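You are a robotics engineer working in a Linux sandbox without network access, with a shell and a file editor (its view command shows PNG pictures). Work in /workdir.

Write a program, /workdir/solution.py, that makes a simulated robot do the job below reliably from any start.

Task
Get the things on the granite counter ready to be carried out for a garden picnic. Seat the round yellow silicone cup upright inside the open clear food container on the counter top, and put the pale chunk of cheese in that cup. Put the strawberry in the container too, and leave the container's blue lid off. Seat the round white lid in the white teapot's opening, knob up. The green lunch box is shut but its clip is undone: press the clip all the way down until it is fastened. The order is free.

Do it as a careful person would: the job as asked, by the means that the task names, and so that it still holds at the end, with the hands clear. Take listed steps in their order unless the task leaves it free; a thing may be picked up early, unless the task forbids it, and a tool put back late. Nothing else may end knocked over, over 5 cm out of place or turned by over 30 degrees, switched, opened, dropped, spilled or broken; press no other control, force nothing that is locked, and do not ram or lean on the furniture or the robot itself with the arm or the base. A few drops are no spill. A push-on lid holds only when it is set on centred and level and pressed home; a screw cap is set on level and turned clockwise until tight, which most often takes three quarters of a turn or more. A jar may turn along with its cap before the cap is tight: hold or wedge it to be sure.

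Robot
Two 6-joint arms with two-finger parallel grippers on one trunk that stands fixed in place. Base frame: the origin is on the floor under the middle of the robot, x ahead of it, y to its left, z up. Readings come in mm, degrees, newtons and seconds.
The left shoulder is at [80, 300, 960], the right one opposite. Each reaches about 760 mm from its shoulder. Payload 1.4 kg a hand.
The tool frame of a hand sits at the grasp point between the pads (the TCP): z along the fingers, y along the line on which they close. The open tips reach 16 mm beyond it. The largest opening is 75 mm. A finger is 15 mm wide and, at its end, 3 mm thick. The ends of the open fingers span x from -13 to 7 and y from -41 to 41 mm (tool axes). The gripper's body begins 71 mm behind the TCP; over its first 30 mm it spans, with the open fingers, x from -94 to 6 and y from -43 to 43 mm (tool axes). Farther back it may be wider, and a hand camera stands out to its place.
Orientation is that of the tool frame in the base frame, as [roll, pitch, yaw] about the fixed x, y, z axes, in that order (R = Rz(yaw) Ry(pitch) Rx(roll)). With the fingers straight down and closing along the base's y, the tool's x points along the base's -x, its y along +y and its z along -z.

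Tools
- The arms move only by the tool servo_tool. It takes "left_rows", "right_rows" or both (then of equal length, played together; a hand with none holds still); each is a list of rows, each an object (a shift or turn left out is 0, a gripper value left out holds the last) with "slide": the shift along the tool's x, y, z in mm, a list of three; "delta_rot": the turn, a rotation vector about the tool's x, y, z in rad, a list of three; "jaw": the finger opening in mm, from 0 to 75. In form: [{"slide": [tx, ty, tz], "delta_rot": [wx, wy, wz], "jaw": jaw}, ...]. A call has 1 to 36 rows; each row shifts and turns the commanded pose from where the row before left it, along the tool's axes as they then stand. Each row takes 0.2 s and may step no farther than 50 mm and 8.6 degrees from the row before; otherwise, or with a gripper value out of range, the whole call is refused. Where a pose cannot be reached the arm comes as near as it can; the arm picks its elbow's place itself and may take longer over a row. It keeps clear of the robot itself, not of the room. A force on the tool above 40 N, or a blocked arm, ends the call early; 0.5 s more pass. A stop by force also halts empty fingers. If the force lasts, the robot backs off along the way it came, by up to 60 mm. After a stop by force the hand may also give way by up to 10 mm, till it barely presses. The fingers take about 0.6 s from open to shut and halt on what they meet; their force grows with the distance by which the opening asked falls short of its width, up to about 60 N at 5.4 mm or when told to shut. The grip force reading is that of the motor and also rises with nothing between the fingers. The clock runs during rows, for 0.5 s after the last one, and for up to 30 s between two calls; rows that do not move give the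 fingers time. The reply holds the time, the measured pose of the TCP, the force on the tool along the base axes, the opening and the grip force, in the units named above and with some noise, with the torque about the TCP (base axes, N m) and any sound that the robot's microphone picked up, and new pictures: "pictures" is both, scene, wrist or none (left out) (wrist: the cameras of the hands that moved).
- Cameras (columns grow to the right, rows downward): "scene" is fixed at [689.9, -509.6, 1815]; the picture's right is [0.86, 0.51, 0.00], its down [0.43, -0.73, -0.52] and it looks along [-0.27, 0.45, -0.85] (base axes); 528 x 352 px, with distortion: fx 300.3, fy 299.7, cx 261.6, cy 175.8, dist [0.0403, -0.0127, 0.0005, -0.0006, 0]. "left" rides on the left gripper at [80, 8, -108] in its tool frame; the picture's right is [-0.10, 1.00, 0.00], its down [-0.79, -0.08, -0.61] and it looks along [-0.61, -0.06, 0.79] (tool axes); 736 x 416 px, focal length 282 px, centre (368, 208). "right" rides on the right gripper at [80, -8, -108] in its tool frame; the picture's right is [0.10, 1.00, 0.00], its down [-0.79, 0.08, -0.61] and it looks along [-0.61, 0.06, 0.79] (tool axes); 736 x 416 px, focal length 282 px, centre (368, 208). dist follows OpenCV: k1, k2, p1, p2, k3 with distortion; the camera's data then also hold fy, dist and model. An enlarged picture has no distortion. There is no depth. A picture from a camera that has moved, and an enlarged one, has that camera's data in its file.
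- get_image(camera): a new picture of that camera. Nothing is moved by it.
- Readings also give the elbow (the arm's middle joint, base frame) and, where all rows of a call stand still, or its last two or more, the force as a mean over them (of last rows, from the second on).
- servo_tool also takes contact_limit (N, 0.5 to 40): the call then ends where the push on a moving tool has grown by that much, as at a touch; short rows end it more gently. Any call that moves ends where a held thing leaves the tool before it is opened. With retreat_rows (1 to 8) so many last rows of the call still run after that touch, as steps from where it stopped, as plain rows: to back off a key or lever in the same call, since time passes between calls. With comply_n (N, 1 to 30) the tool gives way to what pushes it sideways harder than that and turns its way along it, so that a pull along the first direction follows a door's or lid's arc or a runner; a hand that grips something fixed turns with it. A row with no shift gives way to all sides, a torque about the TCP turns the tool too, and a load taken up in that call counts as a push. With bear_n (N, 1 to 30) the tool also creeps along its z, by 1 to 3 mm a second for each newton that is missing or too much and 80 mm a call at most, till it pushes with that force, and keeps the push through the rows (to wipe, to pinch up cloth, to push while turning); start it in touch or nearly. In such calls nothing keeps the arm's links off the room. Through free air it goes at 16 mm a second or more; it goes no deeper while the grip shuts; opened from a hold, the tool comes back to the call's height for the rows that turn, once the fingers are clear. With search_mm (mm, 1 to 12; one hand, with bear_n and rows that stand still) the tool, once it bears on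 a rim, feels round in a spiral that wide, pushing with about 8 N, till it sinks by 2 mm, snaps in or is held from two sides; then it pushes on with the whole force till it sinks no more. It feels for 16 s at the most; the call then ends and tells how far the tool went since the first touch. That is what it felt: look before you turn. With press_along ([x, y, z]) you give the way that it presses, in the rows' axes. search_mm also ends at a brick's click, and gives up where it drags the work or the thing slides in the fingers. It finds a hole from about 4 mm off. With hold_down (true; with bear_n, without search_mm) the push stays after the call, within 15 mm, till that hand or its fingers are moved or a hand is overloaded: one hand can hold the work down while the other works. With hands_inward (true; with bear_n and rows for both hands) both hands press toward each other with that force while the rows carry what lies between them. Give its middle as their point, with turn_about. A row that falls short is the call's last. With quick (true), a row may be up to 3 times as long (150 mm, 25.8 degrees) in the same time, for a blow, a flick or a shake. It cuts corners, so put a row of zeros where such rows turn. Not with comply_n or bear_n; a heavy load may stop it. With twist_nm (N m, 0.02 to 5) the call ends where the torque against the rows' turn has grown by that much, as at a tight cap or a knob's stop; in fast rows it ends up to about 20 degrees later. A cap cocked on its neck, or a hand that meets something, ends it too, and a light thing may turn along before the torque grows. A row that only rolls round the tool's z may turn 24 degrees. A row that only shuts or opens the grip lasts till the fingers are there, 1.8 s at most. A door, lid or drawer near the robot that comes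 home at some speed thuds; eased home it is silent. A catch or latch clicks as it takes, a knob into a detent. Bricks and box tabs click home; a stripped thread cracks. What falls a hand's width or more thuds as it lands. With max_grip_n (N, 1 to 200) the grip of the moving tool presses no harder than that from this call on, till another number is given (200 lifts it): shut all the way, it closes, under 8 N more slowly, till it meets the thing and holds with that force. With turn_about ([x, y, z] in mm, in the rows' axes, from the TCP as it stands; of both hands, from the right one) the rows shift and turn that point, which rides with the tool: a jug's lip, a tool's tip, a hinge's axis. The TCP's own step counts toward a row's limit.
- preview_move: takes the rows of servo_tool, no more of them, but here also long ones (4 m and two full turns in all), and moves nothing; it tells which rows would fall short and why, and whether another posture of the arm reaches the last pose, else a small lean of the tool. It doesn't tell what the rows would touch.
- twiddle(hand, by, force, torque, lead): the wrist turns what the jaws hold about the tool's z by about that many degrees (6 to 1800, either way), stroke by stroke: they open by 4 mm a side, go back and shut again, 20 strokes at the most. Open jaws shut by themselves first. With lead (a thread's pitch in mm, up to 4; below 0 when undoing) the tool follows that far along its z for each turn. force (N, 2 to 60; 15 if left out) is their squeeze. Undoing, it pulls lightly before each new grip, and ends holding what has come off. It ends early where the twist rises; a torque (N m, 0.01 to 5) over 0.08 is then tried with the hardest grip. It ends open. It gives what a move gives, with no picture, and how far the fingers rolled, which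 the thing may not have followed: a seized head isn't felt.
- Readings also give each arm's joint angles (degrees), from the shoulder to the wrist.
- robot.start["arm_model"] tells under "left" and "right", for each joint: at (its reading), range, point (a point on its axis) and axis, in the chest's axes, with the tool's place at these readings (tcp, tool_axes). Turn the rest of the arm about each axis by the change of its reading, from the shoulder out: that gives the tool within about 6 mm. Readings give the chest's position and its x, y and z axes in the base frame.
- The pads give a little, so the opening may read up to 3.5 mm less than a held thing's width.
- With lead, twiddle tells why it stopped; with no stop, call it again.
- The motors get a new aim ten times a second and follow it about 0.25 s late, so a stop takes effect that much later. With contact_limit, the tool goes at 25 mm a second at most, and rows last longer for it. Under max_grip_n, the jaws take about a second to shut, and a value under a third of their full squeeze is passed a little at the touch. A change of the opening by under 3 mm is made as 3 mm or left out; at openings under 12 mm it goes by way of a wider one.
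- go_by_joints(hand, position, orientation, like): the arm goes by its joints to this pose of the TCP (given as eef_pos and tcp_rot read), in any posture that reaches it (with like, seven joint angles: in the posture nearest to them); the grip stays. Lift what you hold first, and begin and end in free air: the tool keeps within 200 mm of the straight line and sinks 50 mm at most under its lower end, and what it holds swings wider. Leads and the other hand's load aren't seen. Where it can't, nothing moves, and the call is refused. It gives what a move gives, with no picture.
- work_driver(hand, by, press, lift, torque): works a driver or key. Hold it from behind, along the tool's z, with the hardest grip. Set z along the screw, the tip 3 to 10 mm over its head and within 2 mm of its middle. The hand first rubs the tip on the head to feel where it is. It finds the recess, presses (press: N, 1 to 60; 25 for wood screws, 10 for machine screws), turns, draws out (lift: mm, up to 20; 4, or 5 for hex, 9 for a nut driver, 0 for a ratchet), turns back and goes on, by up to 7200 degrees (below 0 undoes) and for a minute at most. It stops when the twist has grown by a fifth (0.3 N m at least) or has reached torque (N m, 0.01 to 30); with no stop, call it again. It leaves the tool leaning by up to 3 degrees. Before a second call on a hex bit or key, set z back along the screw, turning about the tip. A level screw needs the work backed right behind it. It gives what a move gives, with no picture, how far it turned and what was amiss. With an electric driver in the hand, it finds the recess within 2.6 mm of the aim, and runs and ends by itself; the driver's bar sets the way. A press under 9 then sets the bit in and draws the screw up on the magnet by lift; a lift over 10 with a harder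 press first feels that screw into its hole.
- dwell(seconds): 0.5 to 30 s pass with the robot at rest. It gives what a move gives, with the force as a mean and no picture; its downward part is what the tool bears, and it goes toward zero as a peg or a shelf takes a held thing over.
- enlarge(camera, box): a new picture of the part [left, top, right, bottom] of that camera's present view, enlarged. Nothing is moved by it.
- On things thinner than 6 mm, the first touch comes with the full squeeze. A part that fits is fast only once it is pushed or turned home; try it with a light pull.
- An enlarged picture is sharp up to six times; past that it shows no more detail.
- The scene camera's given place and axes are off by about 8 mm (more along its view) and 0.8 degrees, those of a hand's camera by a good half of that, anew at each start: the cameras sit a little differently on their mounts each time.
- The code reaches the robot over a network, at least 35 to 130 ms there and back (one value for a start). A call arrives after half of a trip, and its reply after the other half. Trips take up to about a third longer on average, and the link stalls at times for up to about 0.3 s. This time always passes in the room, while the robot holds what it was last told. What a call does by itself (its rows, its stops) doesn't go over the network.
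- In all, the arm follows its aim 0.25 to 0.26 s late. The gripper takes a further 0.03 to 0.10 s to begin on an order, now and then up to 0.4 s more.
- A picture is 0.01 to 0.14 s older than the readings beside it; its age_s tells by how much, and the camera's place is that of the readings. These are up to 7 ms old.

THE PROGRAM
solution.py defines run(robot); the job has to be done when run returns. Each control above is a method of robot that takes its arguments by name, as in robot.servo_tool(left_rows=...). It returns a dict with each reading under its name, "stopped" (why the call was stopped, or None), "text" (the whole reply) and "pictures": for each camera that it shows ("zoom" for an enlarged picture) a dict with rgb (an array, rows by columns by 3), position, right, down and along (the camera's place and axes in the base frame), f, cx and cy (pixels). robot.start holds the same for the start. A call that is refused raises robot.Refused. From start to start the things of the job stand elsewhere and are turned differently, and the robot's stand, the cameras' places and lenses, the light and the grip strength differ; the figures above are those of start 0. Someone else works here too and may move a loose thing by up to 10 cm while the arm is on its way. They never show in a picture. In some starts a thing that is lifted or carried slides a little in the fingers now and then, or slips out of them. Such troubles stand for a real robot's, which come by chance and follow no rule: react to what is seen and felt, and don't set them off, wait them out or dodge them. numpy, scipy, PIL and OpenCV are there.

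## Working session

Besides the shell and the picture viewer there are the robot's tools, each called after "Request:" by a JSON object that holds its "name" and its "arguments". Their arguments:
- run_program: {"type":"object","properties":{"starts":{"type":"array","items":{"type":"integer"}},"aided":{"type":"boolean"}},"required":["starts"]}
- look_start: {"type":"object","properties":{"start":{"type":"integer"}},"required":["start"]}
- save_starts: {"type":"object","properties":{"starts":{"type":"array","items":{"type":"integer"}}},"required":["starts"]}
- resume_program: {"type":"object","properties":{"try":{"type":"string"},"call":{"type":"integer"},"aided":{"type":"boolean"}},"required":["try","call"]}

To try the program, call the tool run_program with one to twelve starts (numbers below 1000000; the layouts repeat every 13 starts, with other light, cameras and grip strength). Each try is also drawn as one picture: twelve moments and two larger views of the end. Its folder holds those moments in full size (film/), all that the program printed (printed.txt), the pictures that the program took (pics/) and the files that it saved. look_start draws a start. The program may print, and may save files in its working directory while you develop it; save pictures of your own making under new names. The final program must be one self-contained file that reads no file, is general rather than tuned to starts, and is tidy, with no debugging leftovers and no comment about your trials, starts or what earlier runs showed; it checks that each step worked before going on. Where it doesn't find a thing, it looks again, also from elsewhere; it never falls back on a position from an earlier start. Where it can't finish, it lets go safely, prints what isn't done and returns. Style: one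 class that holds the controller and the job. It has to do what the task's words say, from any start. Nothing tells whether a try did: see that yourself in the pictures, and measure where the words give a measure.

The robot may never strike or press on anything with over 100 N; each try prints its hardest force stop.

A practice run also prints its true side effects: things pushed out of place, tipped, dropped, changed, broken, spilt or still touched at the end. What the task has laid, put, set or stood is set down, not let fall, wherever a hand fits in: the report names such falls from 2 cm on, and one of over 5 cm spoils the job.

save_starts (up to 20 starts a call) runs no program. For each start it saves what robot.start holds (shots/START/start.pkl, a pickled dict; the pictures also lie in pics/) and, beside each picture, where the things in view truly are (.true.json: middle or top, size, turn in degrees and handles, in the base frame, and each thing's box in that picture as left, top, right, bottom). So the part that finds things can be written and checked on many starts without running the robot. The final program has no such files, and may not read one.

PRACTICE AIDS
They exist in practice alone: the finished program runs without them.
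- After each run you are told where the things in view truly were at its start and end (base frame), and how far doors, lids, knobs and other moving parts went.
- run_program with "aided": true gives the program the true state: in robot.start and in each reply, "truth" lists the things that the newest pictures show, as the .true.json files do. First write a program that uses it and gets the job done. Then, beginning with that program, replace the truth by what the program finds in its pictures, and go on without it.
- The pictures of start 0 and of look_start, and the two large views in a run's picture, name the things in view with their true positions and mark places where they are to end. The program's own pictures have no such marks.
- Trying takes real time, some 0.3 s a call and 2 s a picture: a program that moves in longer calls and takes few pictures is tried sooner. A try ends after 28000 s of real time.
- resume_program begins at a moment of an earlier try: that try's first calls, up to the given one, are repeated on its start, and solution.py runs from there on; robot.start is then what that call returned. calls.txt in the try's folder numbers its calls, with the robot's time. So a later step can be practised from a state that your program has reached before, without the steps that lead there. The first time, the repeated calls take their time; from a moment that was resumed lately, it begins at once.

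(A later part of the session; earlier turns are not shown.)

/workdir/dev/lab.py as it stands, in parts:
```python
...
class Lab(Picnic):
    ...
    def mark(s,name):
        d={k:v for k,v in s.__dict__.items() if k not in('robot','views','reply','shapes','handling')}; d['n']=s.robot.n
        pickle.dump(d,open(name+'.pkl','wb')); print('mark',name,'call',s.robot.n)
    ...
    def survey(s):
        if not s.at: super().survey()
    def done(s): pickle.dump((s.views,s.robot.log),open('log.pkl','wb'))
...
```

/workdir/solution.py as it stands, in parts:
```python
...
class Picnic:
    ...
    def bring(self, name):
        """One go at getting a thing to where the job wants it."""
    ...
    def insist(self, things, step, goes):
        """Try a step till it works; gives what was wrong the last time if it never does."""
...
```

```bash
cd /workdir; sed -n 1010,1400p dev/core.py
```

```text
        spread = np.array([30, 30, rise, tilt, tilt, 30 * thing.core.any()])
        loose = np.diag(spread)[spread > 0]
        x, support, shown = self.fit(views, name, lambda x: placed(thing.hull, at + x @ loose), len(loose), searches)
        return at + x @ loose, support * (shown > .3)

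    def find(self, views, name, near=None):
        """Where a thing stands, or None, and how well its outline bears that out."""
        rise = 0 if any(view.sure for view in views) else 10
        tries = [self.refine(views, name, near, rise=rise)] if near is not None else []
        if not tries or tries[0][1] < .55:
            for place in self.likely_places(views, name, near):
                at, support = self.refine(views, name, self.scan(views, name, place), (10, 5), rise)
                if near is None:
                    shares = [self.filled(view, name, at) for view in views if (at[:3] - view.p) @ view.C[:, 2] > 30]
                    tries.append((at, support * ramp(np.median([share for share in shares if share] or 0), .1, .4)))
                elif norm(at[:2] - near[:2]) > 8:
                    at[5] = near[5] + ((at[5] - near[5] + 90) % 180 - 90) * self.shapes[name].core.any()
                    tries.append((at, support - .1))
        return max(tries, key=lambda fit: fit[1], default=(None, 0.0))

    def leaning_cup(self, views, at):
        """The pose near `at` that fits the cup best if it may lean any way."""
        guesses = [at] + [at + np.r_[R @ [0, 5, 10], R @ [25, 0, 0]] for R in turn(2, np.arange(0, 360, 45))]
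        return max((self.refine(views, 'cup', guess, rise=6, tilt=10) for guess in guesses), key=lambda fit: fit[1])

    def lying_cup(self, views, place):
        """The pose near a rough place that fits the cup best if it lies on its side, and how well."""
        def lying(x, y, heading):
            return np.r_[[x, y, TOP] + turn(2, heading) @ [-14, 0, 20], turn(2, heading) @ [0, 68, 0]]

        hull, fits = self.shapes['cup'].hull, []
        for heading in range(0, 360, 30):
            guess = np.r_[place, heading]
            x, support, shown = self.fit(views, 'cup', lambda x: placed(hull, lying(*guess + 30 * x)), 3, (14, 8, 4))
            fits.append((lying(*guess + 30 * x), support * (shown > .3)))
        return max(fits, key=lambda fit: fit[1])

    def tumbled_cheese(self, views, place):
        """The pose near a rough place that fits the cheese best on any of its sides; a good fit settles that side."""
        was, fits = (self.shapes['cheese'], self.handling['cheese']), []
        for side in CHEESE:
            self.shapes['cheese'] = side[0]
            fits.append((*self.refine(views, 'cheese', self.scan(views, 'cheese', place), (10, 5)), side))
        at, support, side = max(fits, key=lambda fit: fit[1])
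        self.shapes['cheese'], self.handling['cheese'] = side if support > .5 else was
        return at, support

    def find_anyhow(self, views, name, near=None):
        """Like `find`, for a thing that may have fallen over."""
        found = self.find(views, name, near)
        fallen = {'cup': self.lying_cup, 'cheese': self.tumbled_cheese}.get(name)
        if fallen and found[1] < .5 and len(views) > 1:
            for place in self.likely_places(views, name, near):
                at, support = fallen(views, place)
                if support > .5:
                    return at, support
        return found

    def silhouette(self, view, name, at):
        """The pixels of a view that a thing at this pose covers."""
        area, points = np.zeros_like(view.free), placed(self.shapes[name].hull, at)
        points = points[(points - view.p) @ view.C[:, 2] > 5]
        if len(points):
            cv2.fillConvexPoly(area, cv2.convexHull(project(view, points).astype(np.int32)), 1)
        return area > 0

    def filled(self, view, name, at):
        """The share of a thing's silhouette that shows its colour."""
        area = self.silhouette(view, name, at) & (view.free > 0)
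        return view.shows[name][area].sum() / (area.sum() + 20)

    def beside(self, view, name, at):
        """A view in which no white thing's edges are sought where a thing at this pose shows."""
        clear = view.clear['cool'] * ~self.silhouette(view, name, at)
        return SimpleNamespace(**{**vars(view), 'clear': {**view.clear, 'cool': clear}})

    def teapot_yaw(self, views, at):
        """The heading of the teapot's handle."""
        yaws = np.arange(0, 360, 3.0)
        points = self.shapes['teapot'].extras[:, :3] @ flip(turn(2, yaws)) + at[:3]
        total, count = 0, 1e-6
        for view in views:
            u = project(view, points)
            seen = sample(view.free * ~self.silhouette(view, 'teapot', at), u) > 250
            total, count = total + (sample(view.shows['teapot'], u) - .4) * seen, count + seen
        turned = (yaws - self.at['teapot'][5] + 180) % 360 - 180 if 'teapot' in self.at else 0
        return yaws[np.argmax((total / (count + 1)).sum(1) - np.minimum((turned / 25) ** 2, 4))]

    def survey(self):
        """Raise the hands, learn the cameras' seats, map the counter and find everything on it."""
        views = []
        for hand in SIDE:
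            p, _ = self.reading(hand)
            self.line(hand, np.array([300, p[1], 1010]), aimed(0, 5))
            self.swing(hand, self.mirrored(hand, PARK))
        for hand in SIDE:
            self.swing(hand, self.mirrored(hand, SURVEY[0]))
            shots = []
            for opening in (75, 36):
                self.jaws(hand, opening)
                shots.append((self.snap(hand), self.gap(hand)))
            self.calibrate(hand, shots)
            views.append(self.view_of(hand, shots[-1][0]))
            for posture in SURVEY[1:]:
                self.swing(hand, self.mirrored(hand, posture), jaw=12)
                views.append(self.view_of(hand, self.snap(hand)))
            self.swing(hand, self.mirrored(hand, PARK))
        views = self.map_counter(views)
        for name in ('box', 'cup', 'berry', 'cheese', 'teapot', 'lid', 'container'):
            at, support = self.find(views, name)
            if support > .3:
                self.note(name, at, views)

    def within(self, name, host):
        """Whether a thing's middle is over the hollow of another."""
        if name == host or name not in self.at or host not in self.at:
            return False
        thing, at = self.shapes[host], self.at[host]
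        offset = abs((self.at[name][:2] - at[:2]) @ turn(2, at[5])[:2, :2]) - thing.core
        return norm(offset.clip(0)) < {'container': 18, 'cup': 12, 'teapot': 55}.get(host, 0)

    @contextmanager
    def without(self, name):
        """Plan as if a thing had left its place with all that is in it."""
        everything = self.at
        self.at = {other: at for other, at in everything.items() if other != name and not self.within(other, name)}
        yield
        self.at = everything

    def outermost(self, name):
        return 'container' if self.within(name, 'container') else name

    def note(self, name, at, views=()):
        """Take down where a thing is now; what is in the container has gone along, and may have shifted in it."""
        if name == 'container':
            for other in [other for other in CONTENTS if self.within(other, name)]:
                spun = (at[5] - self.at[name][5] + 90) % 180 - 90
                self.at[other][:3] = at[:3] + turn(2, spun) @ (self.at[other][:3] - self.at[name][:3])
                self.at[other][5] += spun
                if norm(at[:2] - self.at[name][:2]) > 8:
                    self.doubted.add(other)
        if name == 'teapot' and views and (name not in self.at or norm(at[:2] - self.at[name][:2]) > 8):
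            at[5] = self.teapot_yaw(views, at)
        self.at[name] = at
        self.doubted.discard(name)

    def views_of(self, target, distance, steep):
        """More and more views of a spot, each from another side."""
        views, used = [], []
        for _ in range(3):
            hand, p, R, heading = self.vantage(target, distance, steep, used)
            self.go(hand, p, R)
            views.append(self.look(hand))
            used.append(heading)
            yield views

    def locate(self, name):
        """Find a thing anew: near where it was, from more and more sides, then all over the counter."""
        if name in self.at:
            near = standing(*self.at[name][[0, 1, 5]], FLOOR * self.within(name, 'container'))
            for views in self.views_of(near[:3] + 25 * UP, 260, 55):
                at, support = self.find_anyhow(views, name, near)
                self.debug('locate', name, at, support)
                if support > .5:
                    return self.note(name, at, views)
            del self.at[name]
        views = []
        for hand in SIDE:
            self.park(OTHER[hand])
            for posture in SURVEY:
                self.travel(hand, self.mirrored(hand, posture))
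                views.append(self.look(hand))
        at, support = self.find_anyhow(views, name)
        if support < .3:
            raise Trouble(f'the {name} was not found')
        self.note(name, at, views)

    def make_sure(self, *names):
        for name in names:
            if name in self.doubted or name not in self.at:
                self.locate(name)

    # ------------------------------------------------------ taking and putting

    def turnings(self, name, at, step=10):
        """The poses that a thing at `at` may be taken to have: any yaw, if it is round."""
        yaws = [at[5]] if self.shapes[name].core.any() else range(0, 360, step)
        return np.array([np.r_[at[:5], yaw] for yaw in yaws])

    def goals(self, name, count):
        """Poses at which a thing may be let go where the job wants it, and what speaks against each."""
        how = self.handling[name]
        u = self.chance.uniform(-1, 1, (count, 6))
        local = np.mean(how.spots, 1) + np.ptp(how.spots, axis=1) * u[:, :3] / 2
        if name == 'berry':
            local[:, 0] = np.sign(local[:, 0]) * 16 + .6 * local[:, 0]
        poses = np.c_[placed(local, self.at[how.host]), u[:, 3:] * [how.lean, how.lean, 180]]
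        poses[:, 2] += poses[:, 2] - placed(self.shapes[name].hull, poses)[..., 2].min(1)
        cost = (local[:, 2] - how.spots[2][0]) / (4 if name == 'cup' else 10) + (u[:, 3:5] ** 2).sum(1) * how.lean / 15
        if how.host == 'container':
            cost += self.own_risk(name, poses)
        if name == 'cup' and 'berry' in self.at:
            cost += 3 * np.exp((42 - norm(poses[:, :2] - self.at['berry'][:2])) / 3)
        if name == 'berry':
            cost += self.crowding(poses)
        return poses[cost < cost.min() + 6], cost[cost < cost.min() + 6]

    def crowding(self, berries):
        """How hard the berry, at each of these poses, makes it to get the cup in beside it."""
        if 'cup' not in self.at or self.within('cup', 'container'):
            return 0
        how = self.handling['cup']
        cups, cost = self.goals('cup', 700)
        risks = [self.stances(hand, 'cup', how.pinch, cups, how.narrow).risk.min(1) for hand in SIDE]
        cost += np.min(risks, 0).clip(0, 20)
        return (cost - cost.min() + 3 * np.exp((42 - norm(berries[:, None, :2] - cups[:, :2])) / 3)).min(1)

    def free_spots(self, name, yaws=(-180, 180), count=150):
        """Poses on the front part of the counter at which there is room for a thing."""
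        low = [self.edge + self.shapes[name].radius + 22, -400, TOP + 2, 0, 0, yaws[0]]
        poses = self.chance.uniform(low, [self.edge + 200, 400, TOP + 2, 0, 0, yaws[1]], (count, 6))
        return poses[self.room(placed(self.shapes[name].rough, poses), (name, 'counter')).min(1) > 25]

    def leeway(self, name):
        """By how much the jaws stand wider than a thing as they go for it; inside the container there is less room."""
        return self.handling[name].wide / (1 + self.within(name, 'container'))

    def plan(self, name, goals, cost, sliding=False):
        """The least risky hand and pinch to take a thing to one of these goals, unlike those tried in vain."""
        how, takes, plans = self.handling[name], self.turnings(name, self.at[name]), []
        stages = [takes[0] + (goals - takes[0]) * part for part in (.25, .5, .75)] if sliding else []
        for hand in SIDE:
            stances = self.stances(hand, name, how.pinch, takes, self.leeway(name))
            take = stances.risk + sum(np.exp(((stances.R * R).sum((2, 3)) - 3) / .15) for R in self.tried[name])
            with self.without(name):
                put = self.stances(hand, name, how.pinch, goals, how.narrow).risk + np.reshape(cost, (-1, 1))
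                for poses in stages:
                    put += self.stances(hand, name, how.pinch, poses, 0).risk / 2 + self.own_risk(name, poses)[:, None]
            risk = take.min(0) + put.min(0)
            k = risk.argmin()
            plans.append(SimpleNamespace(risk=risk[k], hand=hand, pinch=k, yaw=takes[take[:, k].argmin(), 5],
                                         goal=goals[put[:, k].argmin()]))
        return min(plans, key=lambda plan: plan.risk)

    def relay(self, name, goals, cost):
        """The risk of taking a thing to its goal in two legs, and the spot on the counter between them."""
        how, spots, takes = self.handling[name], self.free_spots(name), self.turnings(name, self.at[name])
        poses = np.vstack([self.turnings(name, spot, 20) for spot in spots])
        first, second = [], []
        for hand in SIDE:
            take = self.stances(hand, name, how.pinch, takes, self.leeway(name)).risk.min(0)
            put = (self.stances(hand, name, how.pinch, goals, how.narrow).risk + cost[:, None]).min(0)
            there = self.stances(hand, name, how.pinch, poses, how.wide).risk.reshape(len(spots), -1, len(put)).min(1)
            first.append((take + there).min(1))
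            second.append((there + put).min(1))
        risk = np.min(first, 0) + np.min(second, 0) + norm(spots[:, :2] - self.at[name][:2]) / 400
        return risk.min(), spots[risk.argmin()]

    def confirm(self, hand, name, at, trust):
        """The pose of a thing about to be gripped, as the hand's camera shows it; a shift under `trust` is followed."""
        view = self.look(hand)
        seen, support = self.find([view], name, at)
        self.debug('take', name, seen, support, at, view)
        shift, clearly = norm(seen[:2] - at[:2]), support > .5 and view.sure
        if support > .4 and shift < trust or clearly and shift < 12:
            return seen
        hidden = self.hidden(view, name, placed(self.shapes[name].rough, at)).mean() > .4
        if clearly or not hidden and self.filled(view, name, at) + support * (shift < trust) < .3:
            raise Trouble(f'the {name} is not where it was')
        return at

    def grip(self, name, plan):
        """Go for a thing, watching it all the way, and shut the fingers on it."""
        how, hand, k = self.handling[name], plan.hand, plan.pinch
        at = np.r_[self.at[name][:5], plan.yaw]
        width = how.pinch.width[k]

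        def grasp(aside=0):
            A = axes_of(at)
            return placed(how.pinch.p[k], at)[0] + aside * A[:, 2] * [1, 1, 0], A @ how.pinch.R[k]

        self.tried[name].append(grasp()[1])
        self.go(hand, *self.hover(hand, *grasp(30), 70), width + self.leeway(name))
        for trust in (12, 6):
            if self.sighted(hand):
                at = self.confirm(hand, name, at, trust)
            self.reach(hand, *self.nodded(hand, *grasp(30), 28), 2.5)
        if self.mend(hand, grasp()[0], 1.5, 5) > 10:
            raise Trouble(f'something is in the way of the {name}')
        if self.sighted(hand):
            at = self.confirm(hand, name, at, 6)
            self.mend(hand, grasp()[0], 2.5, 5)
        p, R = self.pose(hand)
        self.shut(hand, how.squeeze, width)
        place = (at[:3] - p) @ R
        place[1] = -how.pinch.p[k] @ how.pinch.R[k][:, 1]
        self.held = SimpleNamespace(name=name, hand=hand, place=place, axes=R.T @ axes_of(at), width=width, support=0,
                                    out=how.pinch.out[k] @ how.pinch.R[k], down=-UP @ R * [1, 0, 1])
        self.debug('shut', name)
        if not self.feels_held():
            self.held = None
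            self.jaws(hand, width + self.leeway(name))
            raise Trouble(f'the fingers missed the {name}')

    def shut(self, hand, squeeze, width):
        """Close the fingers with a force; on what bears none, a millimetre more each time, till they feel it.

        Their least move of 3 mm then takes them past the opening asked, so they have no cause to squeeze.
        """
        if squeeze:
            self.jaws(hand, 0, max_grip_n=squeeze)
            return
        for start in np.arange(width + 6, width - 3, -1):
            self.jaws(hand, start + 5, max_grip_n=200)
            self.jaws(hand, start)
            self.jaws(hand, self.gap(hand) - 2.15)
            if self.reply[hand + '_gripper_force'] > .35 and self.grip_force(hand) > .8:
                return

    def grip_force(self, hand):
        return np.mean([self.robot.servo_tool(**{hand + '_rows': [{}]})[hand + '_gripper_force'] for _ in range(3)])

    def feels_held(self):
        held = self.held
        if not self.handling[held.name].squeeze:
            return self.reply[held.hand + '_gripper_force'] > .45 or self.grip_force(held.hand) > .22
        return max(held.width - 10, .6) < self.gap(held.hand) < min(held.width + 10, 2.4 * held.width)

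    def held_at(self):
        p, R = self.pose(self.held.hand)
        return pose_of(p + R @ self.held.place, R @ self.held.axes)

    def take(self, name, plan):
        """Grip a thing and lift it."""
        self.grip(name, plan)
        if self.within(name, 'container') and self.home is None:
            self.home = self.at['container'].copy()
        hand, at = plan.hand, self.at.pop(name)
        self.lift(hand, (66 if at[2] - TOP > 1 else 36) * UP)
        if not self.sighted(hand):
            self.line(hand, *self.hover(hand, *self.pose(hand), 35))
        self.check_hold(self.look(hand))

    def check_hold(self, view):
        """Make sure that the thing is still in the fingers, and see whether it has slid or turned in them."""
        held, thing = self.held, self.shapes[self.held.name]
        if not self.feels_held():
            raise Trouble(f'the {held.name} slipped out of the fingers')
        if view is None:
            return
        p, R = self.pose(held.hand)
        across = np.array([.83, 0, .56])
        slip = held.down / norm(held.down) if held.down @ across > .6 else across
        moves = {'slide': [*3 * slip, 0, 0, 0, 0], 'sidle': [*2 * turn(1, 90) @ slip, 0, 0, 0, 0],
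                 'sway': [0, 1, 0, 0, 0, 0, 0], 'rock': [0, 0, 0, 2, 0, 0, 0], 'swivel': [0, 0, 0, 0, 4, 0, 0],
                 'twist': [0, 0, 0, 0, 0, 2, 0], 'squash': [0, 0, 0, 0, 0, 0, .1]}
        ways = np.array([moves[move] for move in self.handling[held.name].shifts.split()])

        def hold(change):
            S, pads = spin(change[3:6]), np.array([0, 0, 8])
            return pads + S @ (held.place - pads) + change[:3], S @ held.axes

        def hull(change):
            place, axes = hold(change)
            return (thing.hull @ axes.T + place) * [1, 1 - change[6], 1] @ R.T + p

        fits = []
        for slid in (0, 3, 6):
            guess = slid * ways[0]
            x, support, shown = self.fit([view], held.name, lambda x: hull(guess + x @ ways), len(ways), (8, 4))
            fits.append((support * (shown > .45) - .02 * slid, guess + x @ ways))
        support, change = max(fits, key=lambda fit: fit[0])
        was = self.held_at(); print('   hold', np.round(change, 2))  #dev
        unmoved = self.fit([view], held.name, lambda x: hull(0 * change), 1, ())[1]
        if support > max(.4, min(held.support - .05, unmoved + .15)):
            held.place, held.axes = hold(change)
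            held.support = support
        self.debug('in hand', held.name, self.held_at(), support, was, view)

    def put(self, goals, cost, host=None, checked=False):
        """Set the held thing down at the best of these goals; tells False if their host has to be found anew first."""
        held, hand, how = self.held, self.held.hand, self.handling[self.held.name]
        pinch = SimpleNamespace(p=-(held.place @ held.axes)[None], R=held.axes.T[None],
                                out=(held.out @ held.axes)[None], width=np.array([self.gap(hand)]))
        risk = self.stances(hand, held.name, pinch, goals, how.narrow).risk[:, 0] + cost
        if risk.min() > 25:
            raise Trouble(f'there is no room to set the {held.name} down')
        goal = goals[risk.argmin()].copy()
        anchor = host and self.outermost(host)
        base = self.at.get(anchor)
        over = self.at[host][2] + how.over - goal[2] if host else 30
```

```bash
cd /workdir; sed -n 1400,1720p dev/core.py
```

```text
        over = self.at[host][2] + how.over - goal[2] if host else 30
        easing = host == 'teapot'
        print('   put risk', risk.min(), host and (goal[:3] - base[:3]) @ axes_of(base))  #dev

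        def stance(height):
            R = axes_of(goal) @ held.axes.T
            return self.nodded(hand, goal[:3] - R @ held.place, R, height)

        def back_off():
            self.lift(hand, (stance(over + 5)[0] - self.pose(hand)[0]) * UP)
            return False

        self.go(hand, *self.hover(hand, *stance(over), 15))
        for first, height in ((True, over), (False, over), (False, .45 * over)):
            if not first:
                self.reach(hand, *stance(height), 2.5)
            view = self.look(hand) if self.sighted(hand) else None
            self.check_hold(view)
            seen, support = base, 0
            if view and host:
                seen, support = self.find([self.beside(view, held.name, self.held_at())], anchor, base)
            self.debug('host', anchor or held.name, seen, support, base, view)
            shift = norm(seen[:2] - base[:2]) + abs(seen[5] - base[5]) if support > .4 else np.inf
            if shift < (12 if first or view and view.sure else 6):
                if shift > 4 or not view.sure:
                    goal[:3], base = seen[:3] + turn(2, seen[5] - base[5]) @ (goal[:3] - base[:3]), seen
            elif host and first and not checked or support > .5 and view.sure:
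                return back_off()
        self.reach(hand, *stance(height), 2)
        if self.mend(hand, stance(10 * easing)[0], 1.2, 5) > 12 and host or easing and not self.ease_in(hand, goal[2]):
            return back_off()
        self.debug('down', held.name, self.held_at(), 0, goal)
        self.release(self.at[host][2] + how.rest - TOP if host else 0)
        return True

    def ease_in(self, hand, level):
        """Circle the lid under the soft arm's light push till its plug drops in; tells False if nothing bears it."""
        angle = np.arange(0, 961, 20)
        spiral = turn(2, angle)[:, :, 0] * np.interp(angle, (0, 240, 780, 960), (0, 1, 1, 0))[:, None]
        for along, across, down in ((4.5, 8.5, 30), (7.5, 12, 3)):
            p, R = self.reading(hand)
            circling = spiral * [along, across, 0] - down * UP
            way = np.vstack([np.linspace([0, 0, 0], circling[0], 9), circling])
            self.follow(hand, p + way @ turn(2, self.posture(hand)[0]).T, [R] * len(way))
            sunk = level - self.held_at()[2]
            print('   sunk', sunk)  #dev
            if sunk > -1.5:
                break
        return sunk < 12

    def release(self, height):
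        """Open the fingers, with room for a soft wall to spring back, and draw off; the thing rests at this height."""
        held, hand, at = self.held, self.held.hand, self.held_at()
        R = self.pose(hand)[1]
        self.held, self.tried[held.name] = None, []
        self.note(held.name, standing(*at[[0, 1, 5]], height))
        self.jaws(hand, np.clip(self.gap(hand) + self.handling[held.name].narrow, 23, 75))
        self.lift(hand, 22 * R @ held.out)
        self.lift(hand, 40 * UP)

    def slide_container(self, goals, cost):
        """Pinch the container's wall and lead it, barely off the counter, to the best of these goals."""
        plan = self.plan('container', goals, cost, sliding=True)
        print('slide', plan)  #dev
        if plan.risk > 25:
            raise Trouble('there is no room to move the container')
        self.grip('container', plan)
        R = axes_of(plan.goal) @ self.held.axes.T
        self.line(plan.hand, plan.goal[:3] - R @ self.held.place, R, 7)
        self.mend(plan.hand, plan.goal[:3] - R @ self.held.place, 4, 5)
        self.release(0)
        self.locate('container')

    def recover(self):
        """After trouble: set down what is still in the fingers, and get the hands up."""
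        for _ in range(2):
            try:
                if self.held and self.held.name == 'container':
                    self.release(0)
                elif self.held and self.feels_held():
                    spots = self.free_spots(self.held.name, count=6000)
                    self.put(spots, norm(spots[:, :2] - self.held_at()[:2]) / 100)
                elif self.held:
                    self.at[self.held.name], self.held = standing(*self.held_at()[[0, 1, 5]]), None
                for hand in SIDE:
                    self.lift(hand, (TOP + 90 - self.pose(hand)[0][2]) * UP)
                return
            except (Trouble, self.robot.Refused):
                pass
        if self.held:
            self.release(0)

    # ------------------------------------------------------------ the loose things

    def arrived(self, name):
        """Look whether a thing is as the job wants it."""
        how = self.handling[name]
        if name == 'lid':
            return self.lid_seated()
        for views in self.views_of(self.at[how.host][:3] + 25 * UP, 190, 62):
            at, support = self.find(views, 'container', self.at['container'])
            self.debug('check', 'container', at, support)
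            if support > .5:
                self.note('container', at)
            else:
                self.doubted.add('container')
            if name == 'cheese':
                at = np.r_[self.at['cup'][:3] + how.rest * UP, 0, 0, self.at[name][5]]
                self.debug('check', name, at, 0, None, views[-1])
                if self.filled(views[-1], name, at) > .45:
                    self.note(name, at)
                    return True
                continue
            at, support = self.find(views, name, standing(*self.at[name][[0, 1, 5]], how.rest))
            self.debug('check', name, at, support, None, views[-1])
            if name == 'cup' and at is not None and support < .85:
                free, better = self.leaning_cup(views, at)
                self.debug('check free', name, free, better)
                if better > support + .15:
                    seated = norm(free[3:5]) < 10 and free[2] < at[2] + 5
                    at, support = at if seated else free, better
            glimpsed = name == 'berry' and support > .3 and self.filled(views[-1], name, at) > .5
            if glimpsed or support > .65 - .05 * len(views):
                self.note(name, at)
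                if not self.within(name, 'container'):
                    self.doubted.add(name)
                    return False
                return not at[3:5].any() and (name != 'berry' or self.crowding(at[None]) < 20)
        return False

    def lid_seated(self):
        """Look from two or three sides whether the lid lies level and deep in the teapot's opening."""
        pot = self.at['teapot']
        seat = np.r_[pot[:3] + self.handling['lid'].rest * UP, 0, 0, 0]
        for views in self.views_of(seat[:3] + 10 * UP, 200, 20):
            seen, support = self.refine(views[-1:], 'teapot', pot, rise=5)
            self.debug('check', 'teapot', seen, support)
            if support > .35:
                views[-1].p = views[-1].p + pot[:3] - seen[:3]
            if len(views) > 1:
                at, support = self.refine(views, 'lid', seat, (6, 4), rise=3, tilt=5)
                self.debug('check', 'lid', at, support, seat, views[-1])
                if support > .4 and abs(at[2] - seat[2]) < 3.5 and norm(at[3:5]) < len(views):
                    self.note('lid', seat)
                    return True
        if support > .4 and at[2] > seat[2] - 4:
            self.note('lid', at)
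        return False

    def draw_container_near(self):
        """Where the container stands too far off to reach into, slide it nearer."""
        at = self.at['container'].copy()

        def span(poses):
            return np.min([norm(poses[..., :2] - shoulder[:2]) for shoulder in SHOULDER.values()], 0)

        if span(at) > 640:
            spots = self.free_spots('container', (at[5] - 25, at[5] + 25), 600)
            self.home = at if self.home is None else self.home
            self.slide_container(spots, ((span(spots) - 500).clip(0) / 40) ** 2 + norm(spots[:, :2] - at[:2]) / 60)

    def return_container(self):
        """Slide the container back, if it was drawn near or has come along with something taken out of it."""
        if self.home is None:
            return
        self.make_sure('container')

        def astray():
            off = (self.at['container'] - self.home)[[0, 1, 5]]
            return norm(off[:2]) > 35 or abs((off[2] + 90) % 180 - 90) > 20

        if astray():
            u = self.chance.uniform(-1, 1, (100, 6)) * [15, 15, 0, 0, 0, 10]
            self.home[5] += 180 * round((self.at['container'][5] - self.home[5]) / 180)
            self.slide_container(self.home + u + [0, 0, 2, 0, 0, 0], norm(u) / 20)
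        if astray():
            raise Trouble('the container did not follow')

    def bring(self, name):
        """One go at getting a thing to where the job wants it."""
        host = self.handling[name].host
        self.make_sure('container' if name in CONTENTS else host, host)
        close = name in self.at and norm(self.at[name][:2] - self.at[host][:2]) < 110
        if close and name in self.doubted and self.arrived(name):
            return
        self.make_sure(name)
        if self.outermost(host) == 'container':
            self.draw_container_near()
            self.make_sure(host)
        goals = self.goals(name, 2500 if name == 'cup' else 1000)
        plan = self.plan(name, *goals)
        print(name, plan)  #dev
        if plan.risk > 5:
            risk, spot = self.relay(name, *goals)
            print('relay', risk, spot)  #dev
            if risk + 2 < plan.risk:
                self.take(name, self.plan(name, self.turnings(name, spot), 0))
                self.put(self.turnings(name, spot), 0)
                plan = self.plan(name, *goals)
                print(name, plan)  #dev
        if plan.risk > 30:
            raise Trouble(f'the {name} cannot be reached')
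        self.take(name, plan)
        for checked in (False, True, True):
            if self.put(*self.goals(name, 6000), host, checked):
                break
            self.locate(self.outermost(host))
            self.make_sure(host)
        else:
            raise Trouble(f'the {host} keeps moving')
        if not self.arrived(name):
            raise Trouble(f'the {name} did not stay where it was put')

    # ---------------------------------------------------------------- the clip

    def clip_way(self, R):
        """The tool's places that lead the lower finger from over the open clip into the corner of its thumb tab."""
        x, y, _, _, _, yaw = self.at['box']
        angles = 0, 0, 0, 12, 24, 36, 48, 60, 72, 80, 83
        lifts = 62, 30, 14, 14, 14, 14, 15, 15, 15, 13, 11
        tips = np.array([turn(1, -angle) @ [-22.5, 0, lift] for angle, lift in zip(angles, lifts)]) + CLIP_PIVOT
        finger = np.array([3, -np.sign(R[2, 1]) * 37.7, 15.5])
        return tips @ turn(2, yaw % 180 - 90).T + [x, y, TOP] - R @ finger, finger

    def clip_stance(self):
        """The hand and its axes for the clip: one finger presses the tab, the other keeps the box from tipping."""
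        choices = []
        for hand in SIDE:
            for side in (1, -1):
                R = aimed(self.at['box'][5] % 180 - 90, 38, 90 * side) @ turn(1, -14.5)
                way = self.clip_way(R)[0]
                axes = np.tile(R, (len(way), 1, 1))
                room = np.minimum(*self.clearance(hand, way, axes, 73, ('box',))).min()
                q, slack = self.slack(hand, way, axes)
                roll = abs(q[0, 5] - self.posture(hand)[5])
                choices.append((min(slack.min(), 20) + min(room, 20) - roll / 50, hand, R))
        return max(choices, key=lambda choice: choice[0])[1:]

    def fasten_clip(self):
        """One go at the clip: lead its tab down, then press, harder each time, and listen for the click."""
        if self.clicks:
            return
        self.make_sure('box')
        hand, R = self.clip_stance()
        self.jaws(hand, 73, max_grip_n=200)
        self.go(hand, *self.raised(hand, self.clip_way(R)[0][1], R, 25, 10))
        at, support = self.find([self.look(hand)], 'box', self.at['box'])
        self.debug('clip', 'box', at, support)
        if support < .4 or norm(at[:2] - self.at['box'][:2]) > 15:
            raise Trouble('the box is not where it was')
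        self.note('box', at)
        way, finger = self.clip_way(R)
        self.line(hand, way[1], R)
        self.follow(hand, *self.order_for(hand, way[2:-2], np.tile(R, (len(way) - 4, 1, 1))))
        for p in way[-2:]:
            self.line(hand, p, R)
        for _ in range(2):
            if not self.clicks and norm(self.pose(hand)[0] - way[-1]) < 14:
                self.press(hand, finger, turn(2, at[5] % 180 - 90) @ [.26 + 2.2 / self.firmness, 0, -1], self.firmness)
                print('   press', self.firmness, self.pose(hand)[0] - way[-1], self.clicks)  #dev
                self.firmness = min(self.firmness + 12, 57)
        self.line(hand, self.pose(hand)[0] + [-12, 0, 45], R)
        self.play(hand, [{}] * 2)
        if not self.clicks:
            raise Trouble('it did not click')

    def press(self, hand, point, direction, force):
        """Push with a force at a point of the tool for a moment, by asking the soft joints to go beyond it and back."""
        q = self.posture(hand)
        p, R = links(hand, q + np.vstack([np.zeros(6), np.eye(6) * .1]))[4:]
        spots = p + R @ point
        strain = np.degrees((spots[1:] - spots[0]) @ direction / np.radians(100) / STIFFNESS)
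        rise = np.r_[np.linspace(0, 23, 7), 23, 12 + force / 1.8, force]
        forces = np.r_[rise, rise[::-1]]
        with suppress(Trouble):
            self.play(hand, self.rows(*links(hand, q + np.outer(forces, strain))[4:]), quick=True)

    # ----------------------------------------------------------------- the job

    def insist(self, things, step, goes):
        """Try a step till it works; gives what was wrong the last time if it never does."""
        for _ in range(goes):
            try:
                return step()
            except Exception as trouble:
                reason = str(trouble) or repr(trouble)
                import traceback; isinstance(trouble, Trouble) or traceback.print_exc(file=__import__('sys').stdout)  #dev
            print('TROUBLE', reason)  #dev
            self.recover()
            self.doubted.update(things)
        return reason

    def do_job(self):
        why = self.insist((), self.survey, 2)
        if why:
            print(f'Nothing is done: {why}.')
            return
        self.mark('surveyed'); print({k: a[[0, 1, 5]] for k, a in self.at.items()})
        undone = {}
        for name in ('lid', *CONTENTS):
            host = self.handling[name].host
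            undone[f'the {name} is not in the {host}'] = self.insist((name, host), lambda: self.bring(name), 6)
            self.mark(name)
        undone['the container is not back in its place'] = self.insist(('container',), self.return_container, 3)
        self.clicks = 0
        undone['the clip is not fastened'] = self.insist(('box',), self.fasten_clip, 4)
        for hand in SIDE:
            undone[f'the {hand} hand is not clear'] = self.insist((), lambda: self.park(hand), 2)
        for what, why in undone.items():
            if why:
                print(f'Not done: {what} ({why}).')


def run(robot):
    Picnic(robot).do_job()
```

View /workdir/runs/084_start112/film.png

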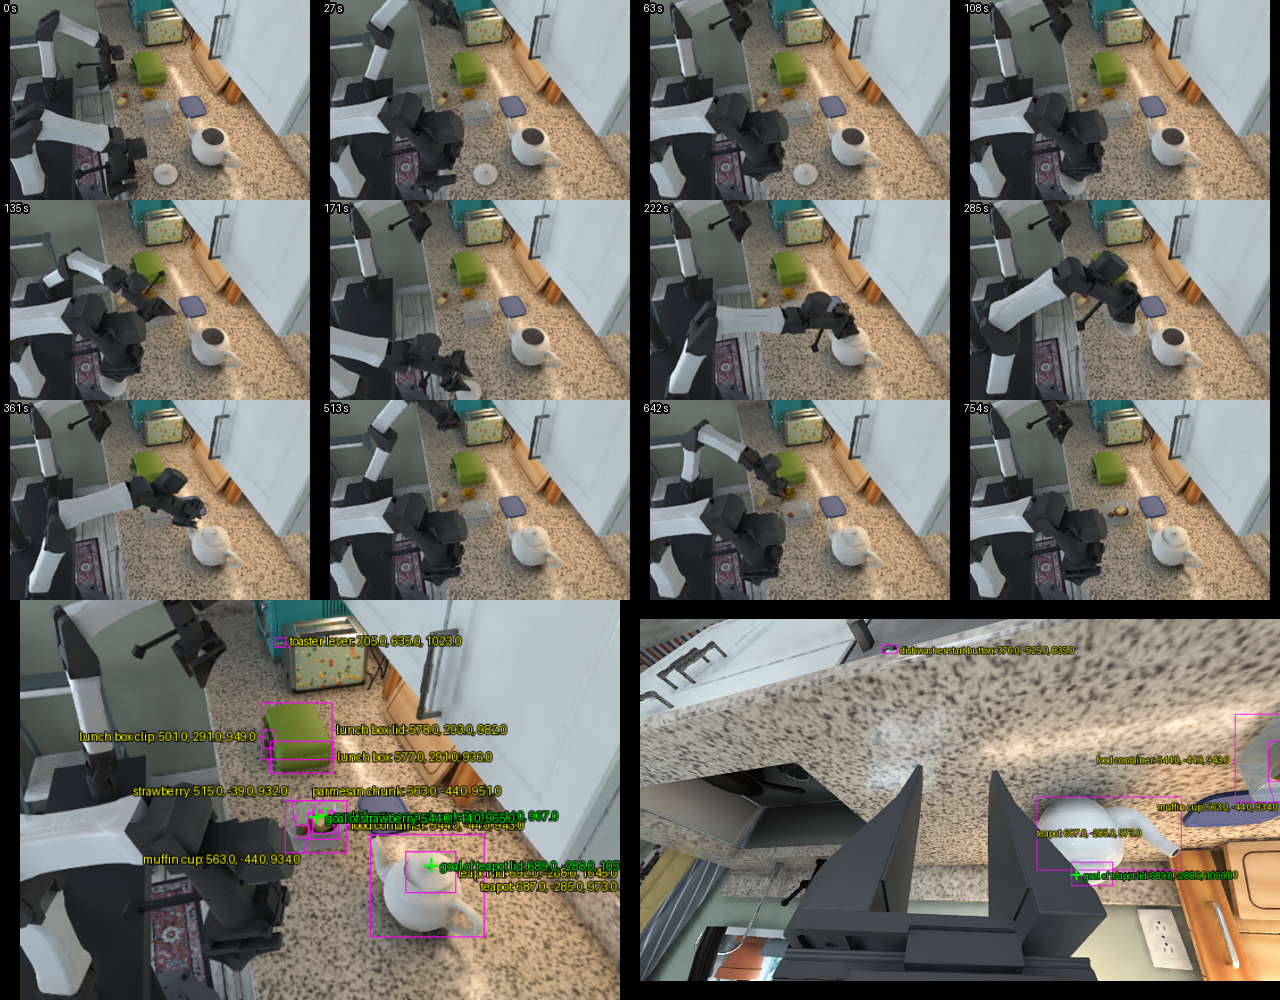

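View /workdir/runs/084_start122/film.png

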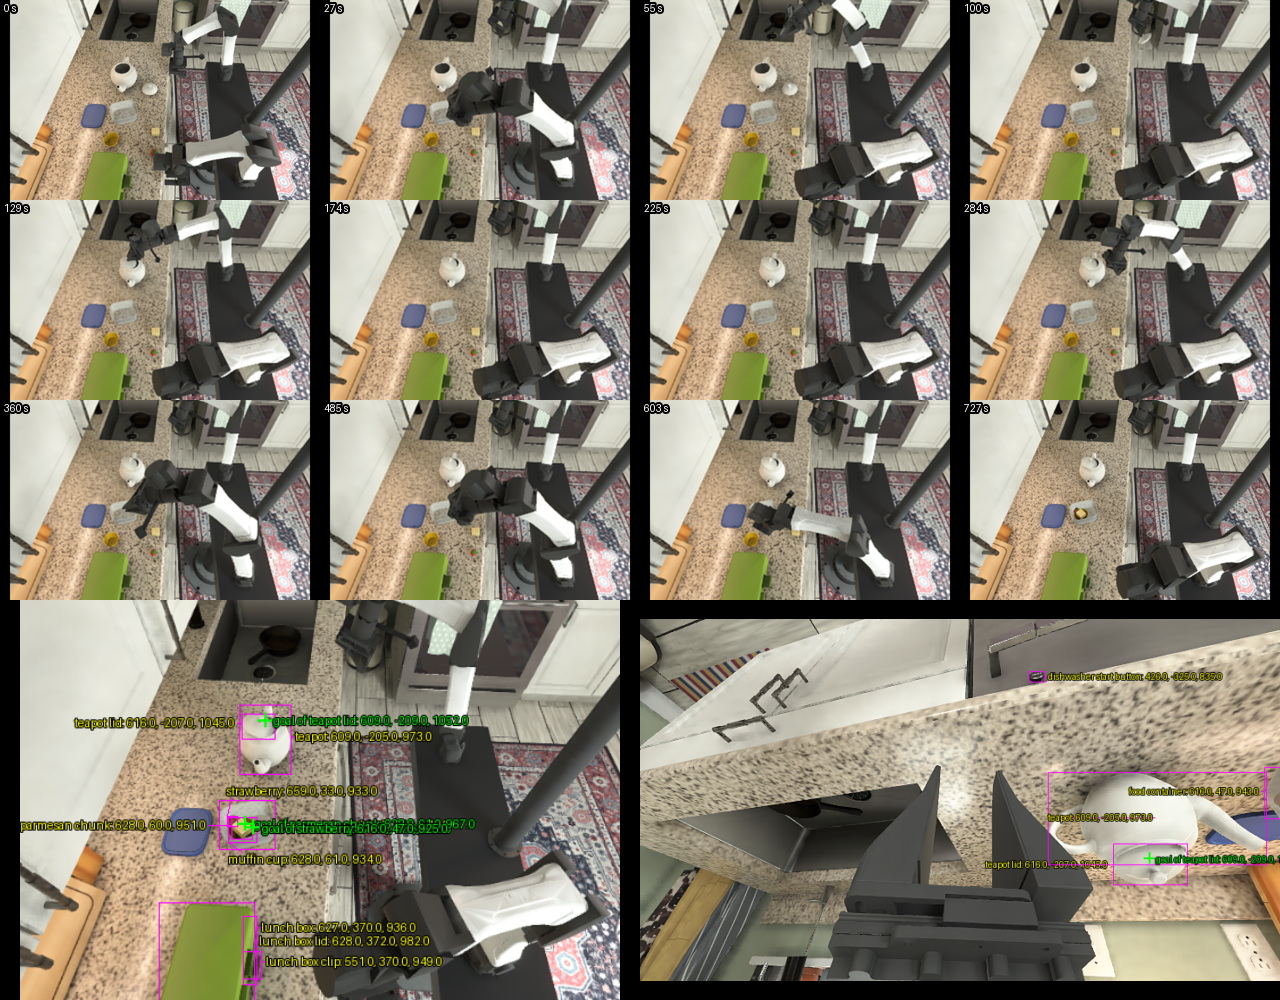

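```bash
cd /workdir; cat dev/full_wrapper.py; cat dev/lab.py; cat dev/lidchk.py; cat dev/viz.py; cat dev/v4.py; cat dev/dig.py; cat dev/ed.py
```

```text
import sys
sys.path.insert(0,'/workdir/dev')
from lab import *
def run(robot):
    out=sys.stdout; sys.stdout=open('log.txt','w',buffering=1)
    c=Lab(robot); t=time.process_time()
    try: c.do_job()
    except BaseException:
        import traceback; traceback.print_exc(file=sys.stdout); raise
    finally:
        c.done(); print('END calls',c.robot.n,'cpu',int(time.process_time()-t)); sys.stdout.close(); sys.stdout=out
        print(''.join(l for l in open('log.txt') if l.startswith(('TROUBLE','Not','END')))[:600])
import pickle,time
from core import *
np.set_printoptions(suppress=True,precision=1,linewidth=190)
class Rec:
    def __init__(s,robot): s.robot=robot; s.start=robot.start; s.Refused=robot.Refused; s.n=0; s.log=[]
    def __getattr__(s,name):
        def f(**kw):
            s.n+=1; r=getattr(s.robot,name)(**kw); s.log.append((s.n,name,kw,{k:v for k,v in r.items() if k!='pictures'})); return r
        return f
class Lab(Picnic):
    def __init__(s,robot,state=None):
        super().__init__(Rec(robot)); s.views=[]
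        if state:
            d=pickle.load(open(state,"rb")); s.robot.n=d.pop('n'); s.__dict__.update(d)
            s.at={k:(standing(*a) if len(a)==3 else a) for k,a in s.at.items()}; s.__dict__.pop('load',0); s.__dict__.pop('base',0)
    def mark(s,name):
        d={k:v for k,v in s.__dict__.items() if k not in('robot','views','reply','shapes','handling')}; d['n']=s.robot.n
        pickle.dump(d,open(name+'.pkl','wb')); print('mark',name,'call',s.robot.n)
    def look(s,hand):
        p0,R0=s.pose(hand); v=super().look(hand); p,R=s.pose(hand); s.keepview(v)
        print(f' [{s.robot.n}] look',hand,v.sure and len(v.granite),'moved',p-p0,'at',p,'tilt',int(np.degrees(np.arccos(-R[2,2]))))
        return v
    def keepview(s,v):
        d=dict(v.__dict__); [d.pop(k,None) for k in('cues','shows','grey','clear')]
        d.update(n=s.robot.n,poses={h:s.pose(h) for h in SIDE},gaps={h:s.gap(h) for h in SIDE},at={k:a.copy() for k,a in s.at.items()},white=s.white.get(v.hand),held=s.held and dict(s.held.__dict__))
        s.views.append(d)
    def zoom(s,v,X,rad):
        u=project(v,np.array(X,float)); H,W=v.rgb.shape[:2]; r=v.K[0,0]*rad/((X-v.p)@v.C[:,2])
        box=[int(max(0,u[0]-r*W/H)),int(max(0,u[1]-r)),int(min(W,u[0]+r*W/H)),int(min(H,u[1]+r))]
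        try: P=s.robot.enlarge(camera=v.hand,box=box)['pictures']['zoom']
        except Exception as e: print('zoom',box,e); return
        pr,Rr=s.reading(v.hand); pt,Rt=s.pose(v.hand)
        z=SimpleNamespace(hand=v.hand,rgb=P['rgb'],p=v.p,C=v.C,K=np.array([[P['f'],0,P['cx']-.5],[0,P['f'],P['cy']-.5],[0,0,1]]),zoom=True,raw={k:P[k] for k in P if k!='rgb'})
        s.keepview(z); return z
    def tell(s,hand,tag='',want=None):
        r=s.reply; p,R=s.pose(hand)
        print(f' [{s.robot.n}] {tag} p',p,'' if want is None else f'err {p-want[0]} {unspin(R@want[1].T)}','F',np.array(r[hand+'_force']),'gap',r[hand+'_finger_gap'],r[hand+'_gripper_force'],r['stopped'] or '',[l for l in r['text'].split('\n') if any(w in l for w in('ound','click','thud','reach'))] or '')
    def truth(s,*names):
        for a in s.robot.log[-1][3].get('truth',[]):
            if a['name'] in names: print('   truth',a['name'],a['centre'],a.get('yaw',''),a.get('tilt',''),a.get('now',''))
    def say(s,hand,tag,start):
        r=s.robot.get_image(camera=hand) if 'truth' in s.robot.start else {}
        print('  ',tag,s.pose(hand)[0]-start,np.array(s.reply[hand+'_force']),s.gap(hand),s.reply[hand+'_gripper_force'],s.clicks,[(a['now'] if 'now' in a else (a['centre'][0],a['tilt'])) for a in r.get('truth',[]) if a['name'] in('lunch box clip','lunch box')])
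    def debug(s,tag,name,at=None,support=None,was=None,view=None):
        if was is None: was=s.at.get(name)
        if tag=='down' and 'truth' in s.robot.start: s.keepview(s.view_of(s.held.hand,s.snap(s.held.hand)))
        T=[a for a in s.robot.log[-1][3].get('truth',[]) if a['name']==NAME[name]]
        r=s.reply; mid=None if at is None else placed(np.array([0,0,s.shapes[name].hull[:,2].max()/2 if name!='lid' else 20]),at)[0]
        print(f'   {tag} {name}',*(() if at is None else (mid,at[3:],'d',(at-was)[:3] if was is not None else '',f'sup {support or 0:.2f}')),*(() if view is None or at is None else (f'fill {s.filled(view,name,at):.2f}',)),*(('gap',s.gap(s.held.hand),r[s.held.hand+'_gripper_force']) if s.held else ()),*(('TRUE',np.array(T[0]['centre']),T[0]['yaw'],T[0]['tilt']) if T else ()))
    def play(s,hand,rows,**kw):
        try: ok=super().play(hand,rows,**kw)
        except Trouble: print(f' [{s.robot.n}] !!',s.reply['stopped'],np.array(s.reply[hand+'_force'])); raise
        ex=[l[:140] for l in s.reply['text'].split('\n') if not any(l.startswith(w) for w in ('t:','left','right','chest','stops so','taken'))]
        if ex or not ok: print(f' [{s.robot.n}] !!',s.reply['stopped'],ex,np.array(s.reply[hand+'_force']))
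        return ok
    def survey(s):
        if not s.at: super().survey()
    def done(s): pickle.dump((s.views,s.robot.log),open('log.pkl','wb'))
def gaze(cam,target,roll=0,hand='left'):
    d=np.array(target,float)-cam; az=np.degrees(np.arctan2(d[1],d[0])); t=np.degrees(np.arctan2(norm(d[:2]),-d[2]))
    R=aimed(az,t)@turn(2,roll)@turn(1,38-12); return np.array(cam)-R@[80,8*SIDE[hand],-108],R
NAME={'box':'lunch box','cup':'muffin cup','berry':'strawberry','cheese':'parmesan chunk','teapot':'teapot','lid':'teapot lid','container':'food container'}
from viz import *
def loadview(run,n):
    V,L=pickle.load(open(f'/workdir/runs/{run}/log.pkl','rb'))
    v=SimpleNamespace(**[d for d in V if d['n']==int(n)][0])
    c=Picnic(SimpleNamespace(start={})); c.white={v.hand:v.white}; c.at=v.at; c.edge=360; c.add_cues(v)
    return c,v
if __name__=='__main__':
  ims=[]
  for a in sys.argv[1:]:
    c,v=loadview(*a.split(':'))
    pot,s=c.refine([v],'teapot',c.at['teapot'],rise=5)
    seat=np.r_[pot[:3]+109*UP,0,0,0]
    loose=np.diag([.5,.5,5,0,0,0])[2:3]
    x,sup,sh=c.fit([v],lambda x:placed(THINGS['lid'].hull,seat+x@loose),1,'cool',(8,4))
    h=np.degrees(np.arctan2(*(v.p-pot[:3])[1::-1]))
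    A=np.radians(h+np.arange(-60,61,3)); Z=np.arange(-2,24,.5)
    P=seat[:3]+np.stack(np.broadcast_arrays(42*np.cos(A)[:,None],42*np.sin(A)[:,None],Z),-1)
    g=sample(v.cues['dark']*.6,project(v,P)); slit=ndimage.white_tophat(g,(1,14)).max(1)
    print(a,'pot',(pot-c.at['teapot'])[:3],round(s,2),'lid',x@loose[:,:3],round(sup,2),'slit',np.percentile(slit*100,[25,50,80]).round(0).tolist())
    ims.append(over(v,placed(THINGS['lid'].hull,seat),size=400))
  sheet(ims,4)
from off1 import *
def draw(v,X,im,col=(255,0,255),s=1):
    if ((X-v.p)@v.C[:,2]).min()<10: return
    u=cv2.convexHull(project(v,X).astype(np.float32))[:,0]
    cv2.polylines(im,[(((u+.5)*s-.5)*16).astype(np.int32)],True,col,1,cv2.LINE_AA,4)
def crop(v,X,im,size=360,pad=1.4):
    u=project(v,X); c=(u.min(0)+u.max(0))/2; r=min(np.ptp(u,axis=0).max()/2*pad,330); s=size/2/r
    out=cv2.warpAffine(im,np.array([[s,0,size/2-s*c[0]],[0,s,size/2-s*c[1]]]),(size,size),flags=cv2.INTER_CUBIC)
    return out,lambda P:(project(v,P)-c)*s+size/2
def sheet(ims,cols=4,name='t.png'):
    ims=list(ims)
    while len(ims)%cols: ims.append(ims[0]*0)
    cv2.imwrite('/workdir/dev/'+name,np.vstack([np.hstack(ims[i:i+cols]) for i in range(0,len(ims),cols)])[...,::-1])
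def grey(a): return np.dstack([np.clip(a*200+30,0,255).astype(np.uint8)]*3)
def over(v,X,im=None,size=360,pad=1.4,col=(255,0,255)):
    out,f=crop(v,X,v.rgb if im is None else im,size,pad)
    cv2.polylines(out,[(cv2.convexHull(f(X).astype(np.float32))*16).astype(np.int32)],True,col,1,cv2.LINE_AA,4); return out
from viz import *
# whole views with the believed things drawn in: RUN:n ...
ims=[]; C={}
for a in sys.argv[1:]:
    run,ns=a.split(':')
    if run not in C: C[run]=pickle.load(open(f'/workdir/runs/{run}/log.pkl','rb'))[0]
    for n in ns.split(','):
        v=SimpleNamespace(**min(C[run],key=lambda d:abs(d['n']-int(n)))); n=str(v.n); im=v.rgb.copy()
        for k,at in v.at.items():
            draw(v,placed(THINGS[k].hull,at),im)
            if k=='teapot':
                X=placed(THINGS[k].extras[:,:3],at)
                for u,d in zip(project(v,X),(X-v.p)@v.C[:,2]):
                    if d>10: cv2.circle(im,tuple(u.astype(int).tolist()),3,(0,255,0),-1)
        cv2.putText(im,run[:3]+run[9:]+':'+n,(4,22),0,.7,(255,0,0),2); ims.append(cv2.resize(im,None,fx=.7,fy=.7,interpolation=cv2.INTER_AREA))
sheet(ims,3)
import sys,re
for run in sys.argv[1:]:
    print('==',run); n=''; feel=[]
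    for l in open(f'/workdir/runs/{run}/log.txt'):
        l=l.rstrip(); m=re.match(r' \[(\d+)\] look (\w)\w+ (\w+).*tilt (\d+)',l)
        if m: n=f'[{m[1]}{m[2]} t{m[4]}{"" if m[3]!="False" else " UNSURE"}]'; continue
        if l.startswith('   feel'): feel.append(l.split()[-1]); continue
        l=re.sub(r'np\.\w+\(([^)]*)\)',r'\1',l); l=re.sub(r'(\.\d)\d{3,}',r'\1',l); l=re.sub(r'\s+',' ',l).replace('[ ','[').replace('namespace','').replace('array','')
        w=l.split()
        if not w or w[0] in('hold','mark','clip') or l.startswith("{'box"): continue
        s=re.search(r'sup ([\d.]+)',l); d=re.search(r' d \[([^\]]*)\]',l); sup=float(s[1]) if s else 1; dd=max(abs(float(x)) for x in d[1].split()) if d else 0
        if w[0] in('take','in','host','locate') and sup>.45 and dd<3.5: continue
        if w[:2]==['check','container'] and dd<3 and sup>.5 or w[:2]==['check','free'] and sup>.6: continue
        if w[0]=='shut': l+=' feel '+' '.join(feel); feel=[]
        print(n if w[0] in('take','in','host','locate','check','down') else ' ',l[:175])
class Ed:
    def __init__(s,f='/workdir/dev/core.py'): s.f=f; s.s=open(f).read()
    def rep(s,a,b,n=1):
        assert s.s.count(a)==n,(a,s.s.count(a)); s.s=s.s.replace(a,b)
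    def span(s,a,b,new):
        assert s.s.count(a)==1,(a,s.s.count(a))
        i=s.s.index(a); j=s.s.index(b,i+1) if b else len(s.s); s.s=s.s[:i]+new+s.s[j:]
    def save(s): compile(s.s,s.f,'exec'); open(s.f,'w').write(s.s)
```

```bash
cd /workdir
cat > dev/lid_wrapper.py <<'E'
import sys
sys.path.insert(0,'/workdir/dev')
from lab import *
def run(robot):
    out=sys.stdout; sys.stdout=open('log.txt','w',buffering=1)
    c=Lab(robot); t=time.process_time()
    try:
        c.survey(); c.mark('surveyed')
        print('WHY',c.insist(('lid','teapot'), lambda: c.bring('lid'), 2)); c.mark('lid')
    except BaseException:
        import traceback; traceback.print_exc(file=sys.stdout); raise
    finally:
        c.done(); print('END calls',c.robot.n,'cpu',int(time.process_time()-t)); sys.stdout.close(); sys.stdout=out
        print(''.join(l for l in open('log.txt') if l.startswith(('TROUBLE','Not','END','WHY')))[:600])
E
cp dev/lid_wrapper.py solution.py; nproc; free -g | head -2
```

```text
2
               total        used        free      shared  buff/cache   available
Mem:               3           0           3           0           0           3
```

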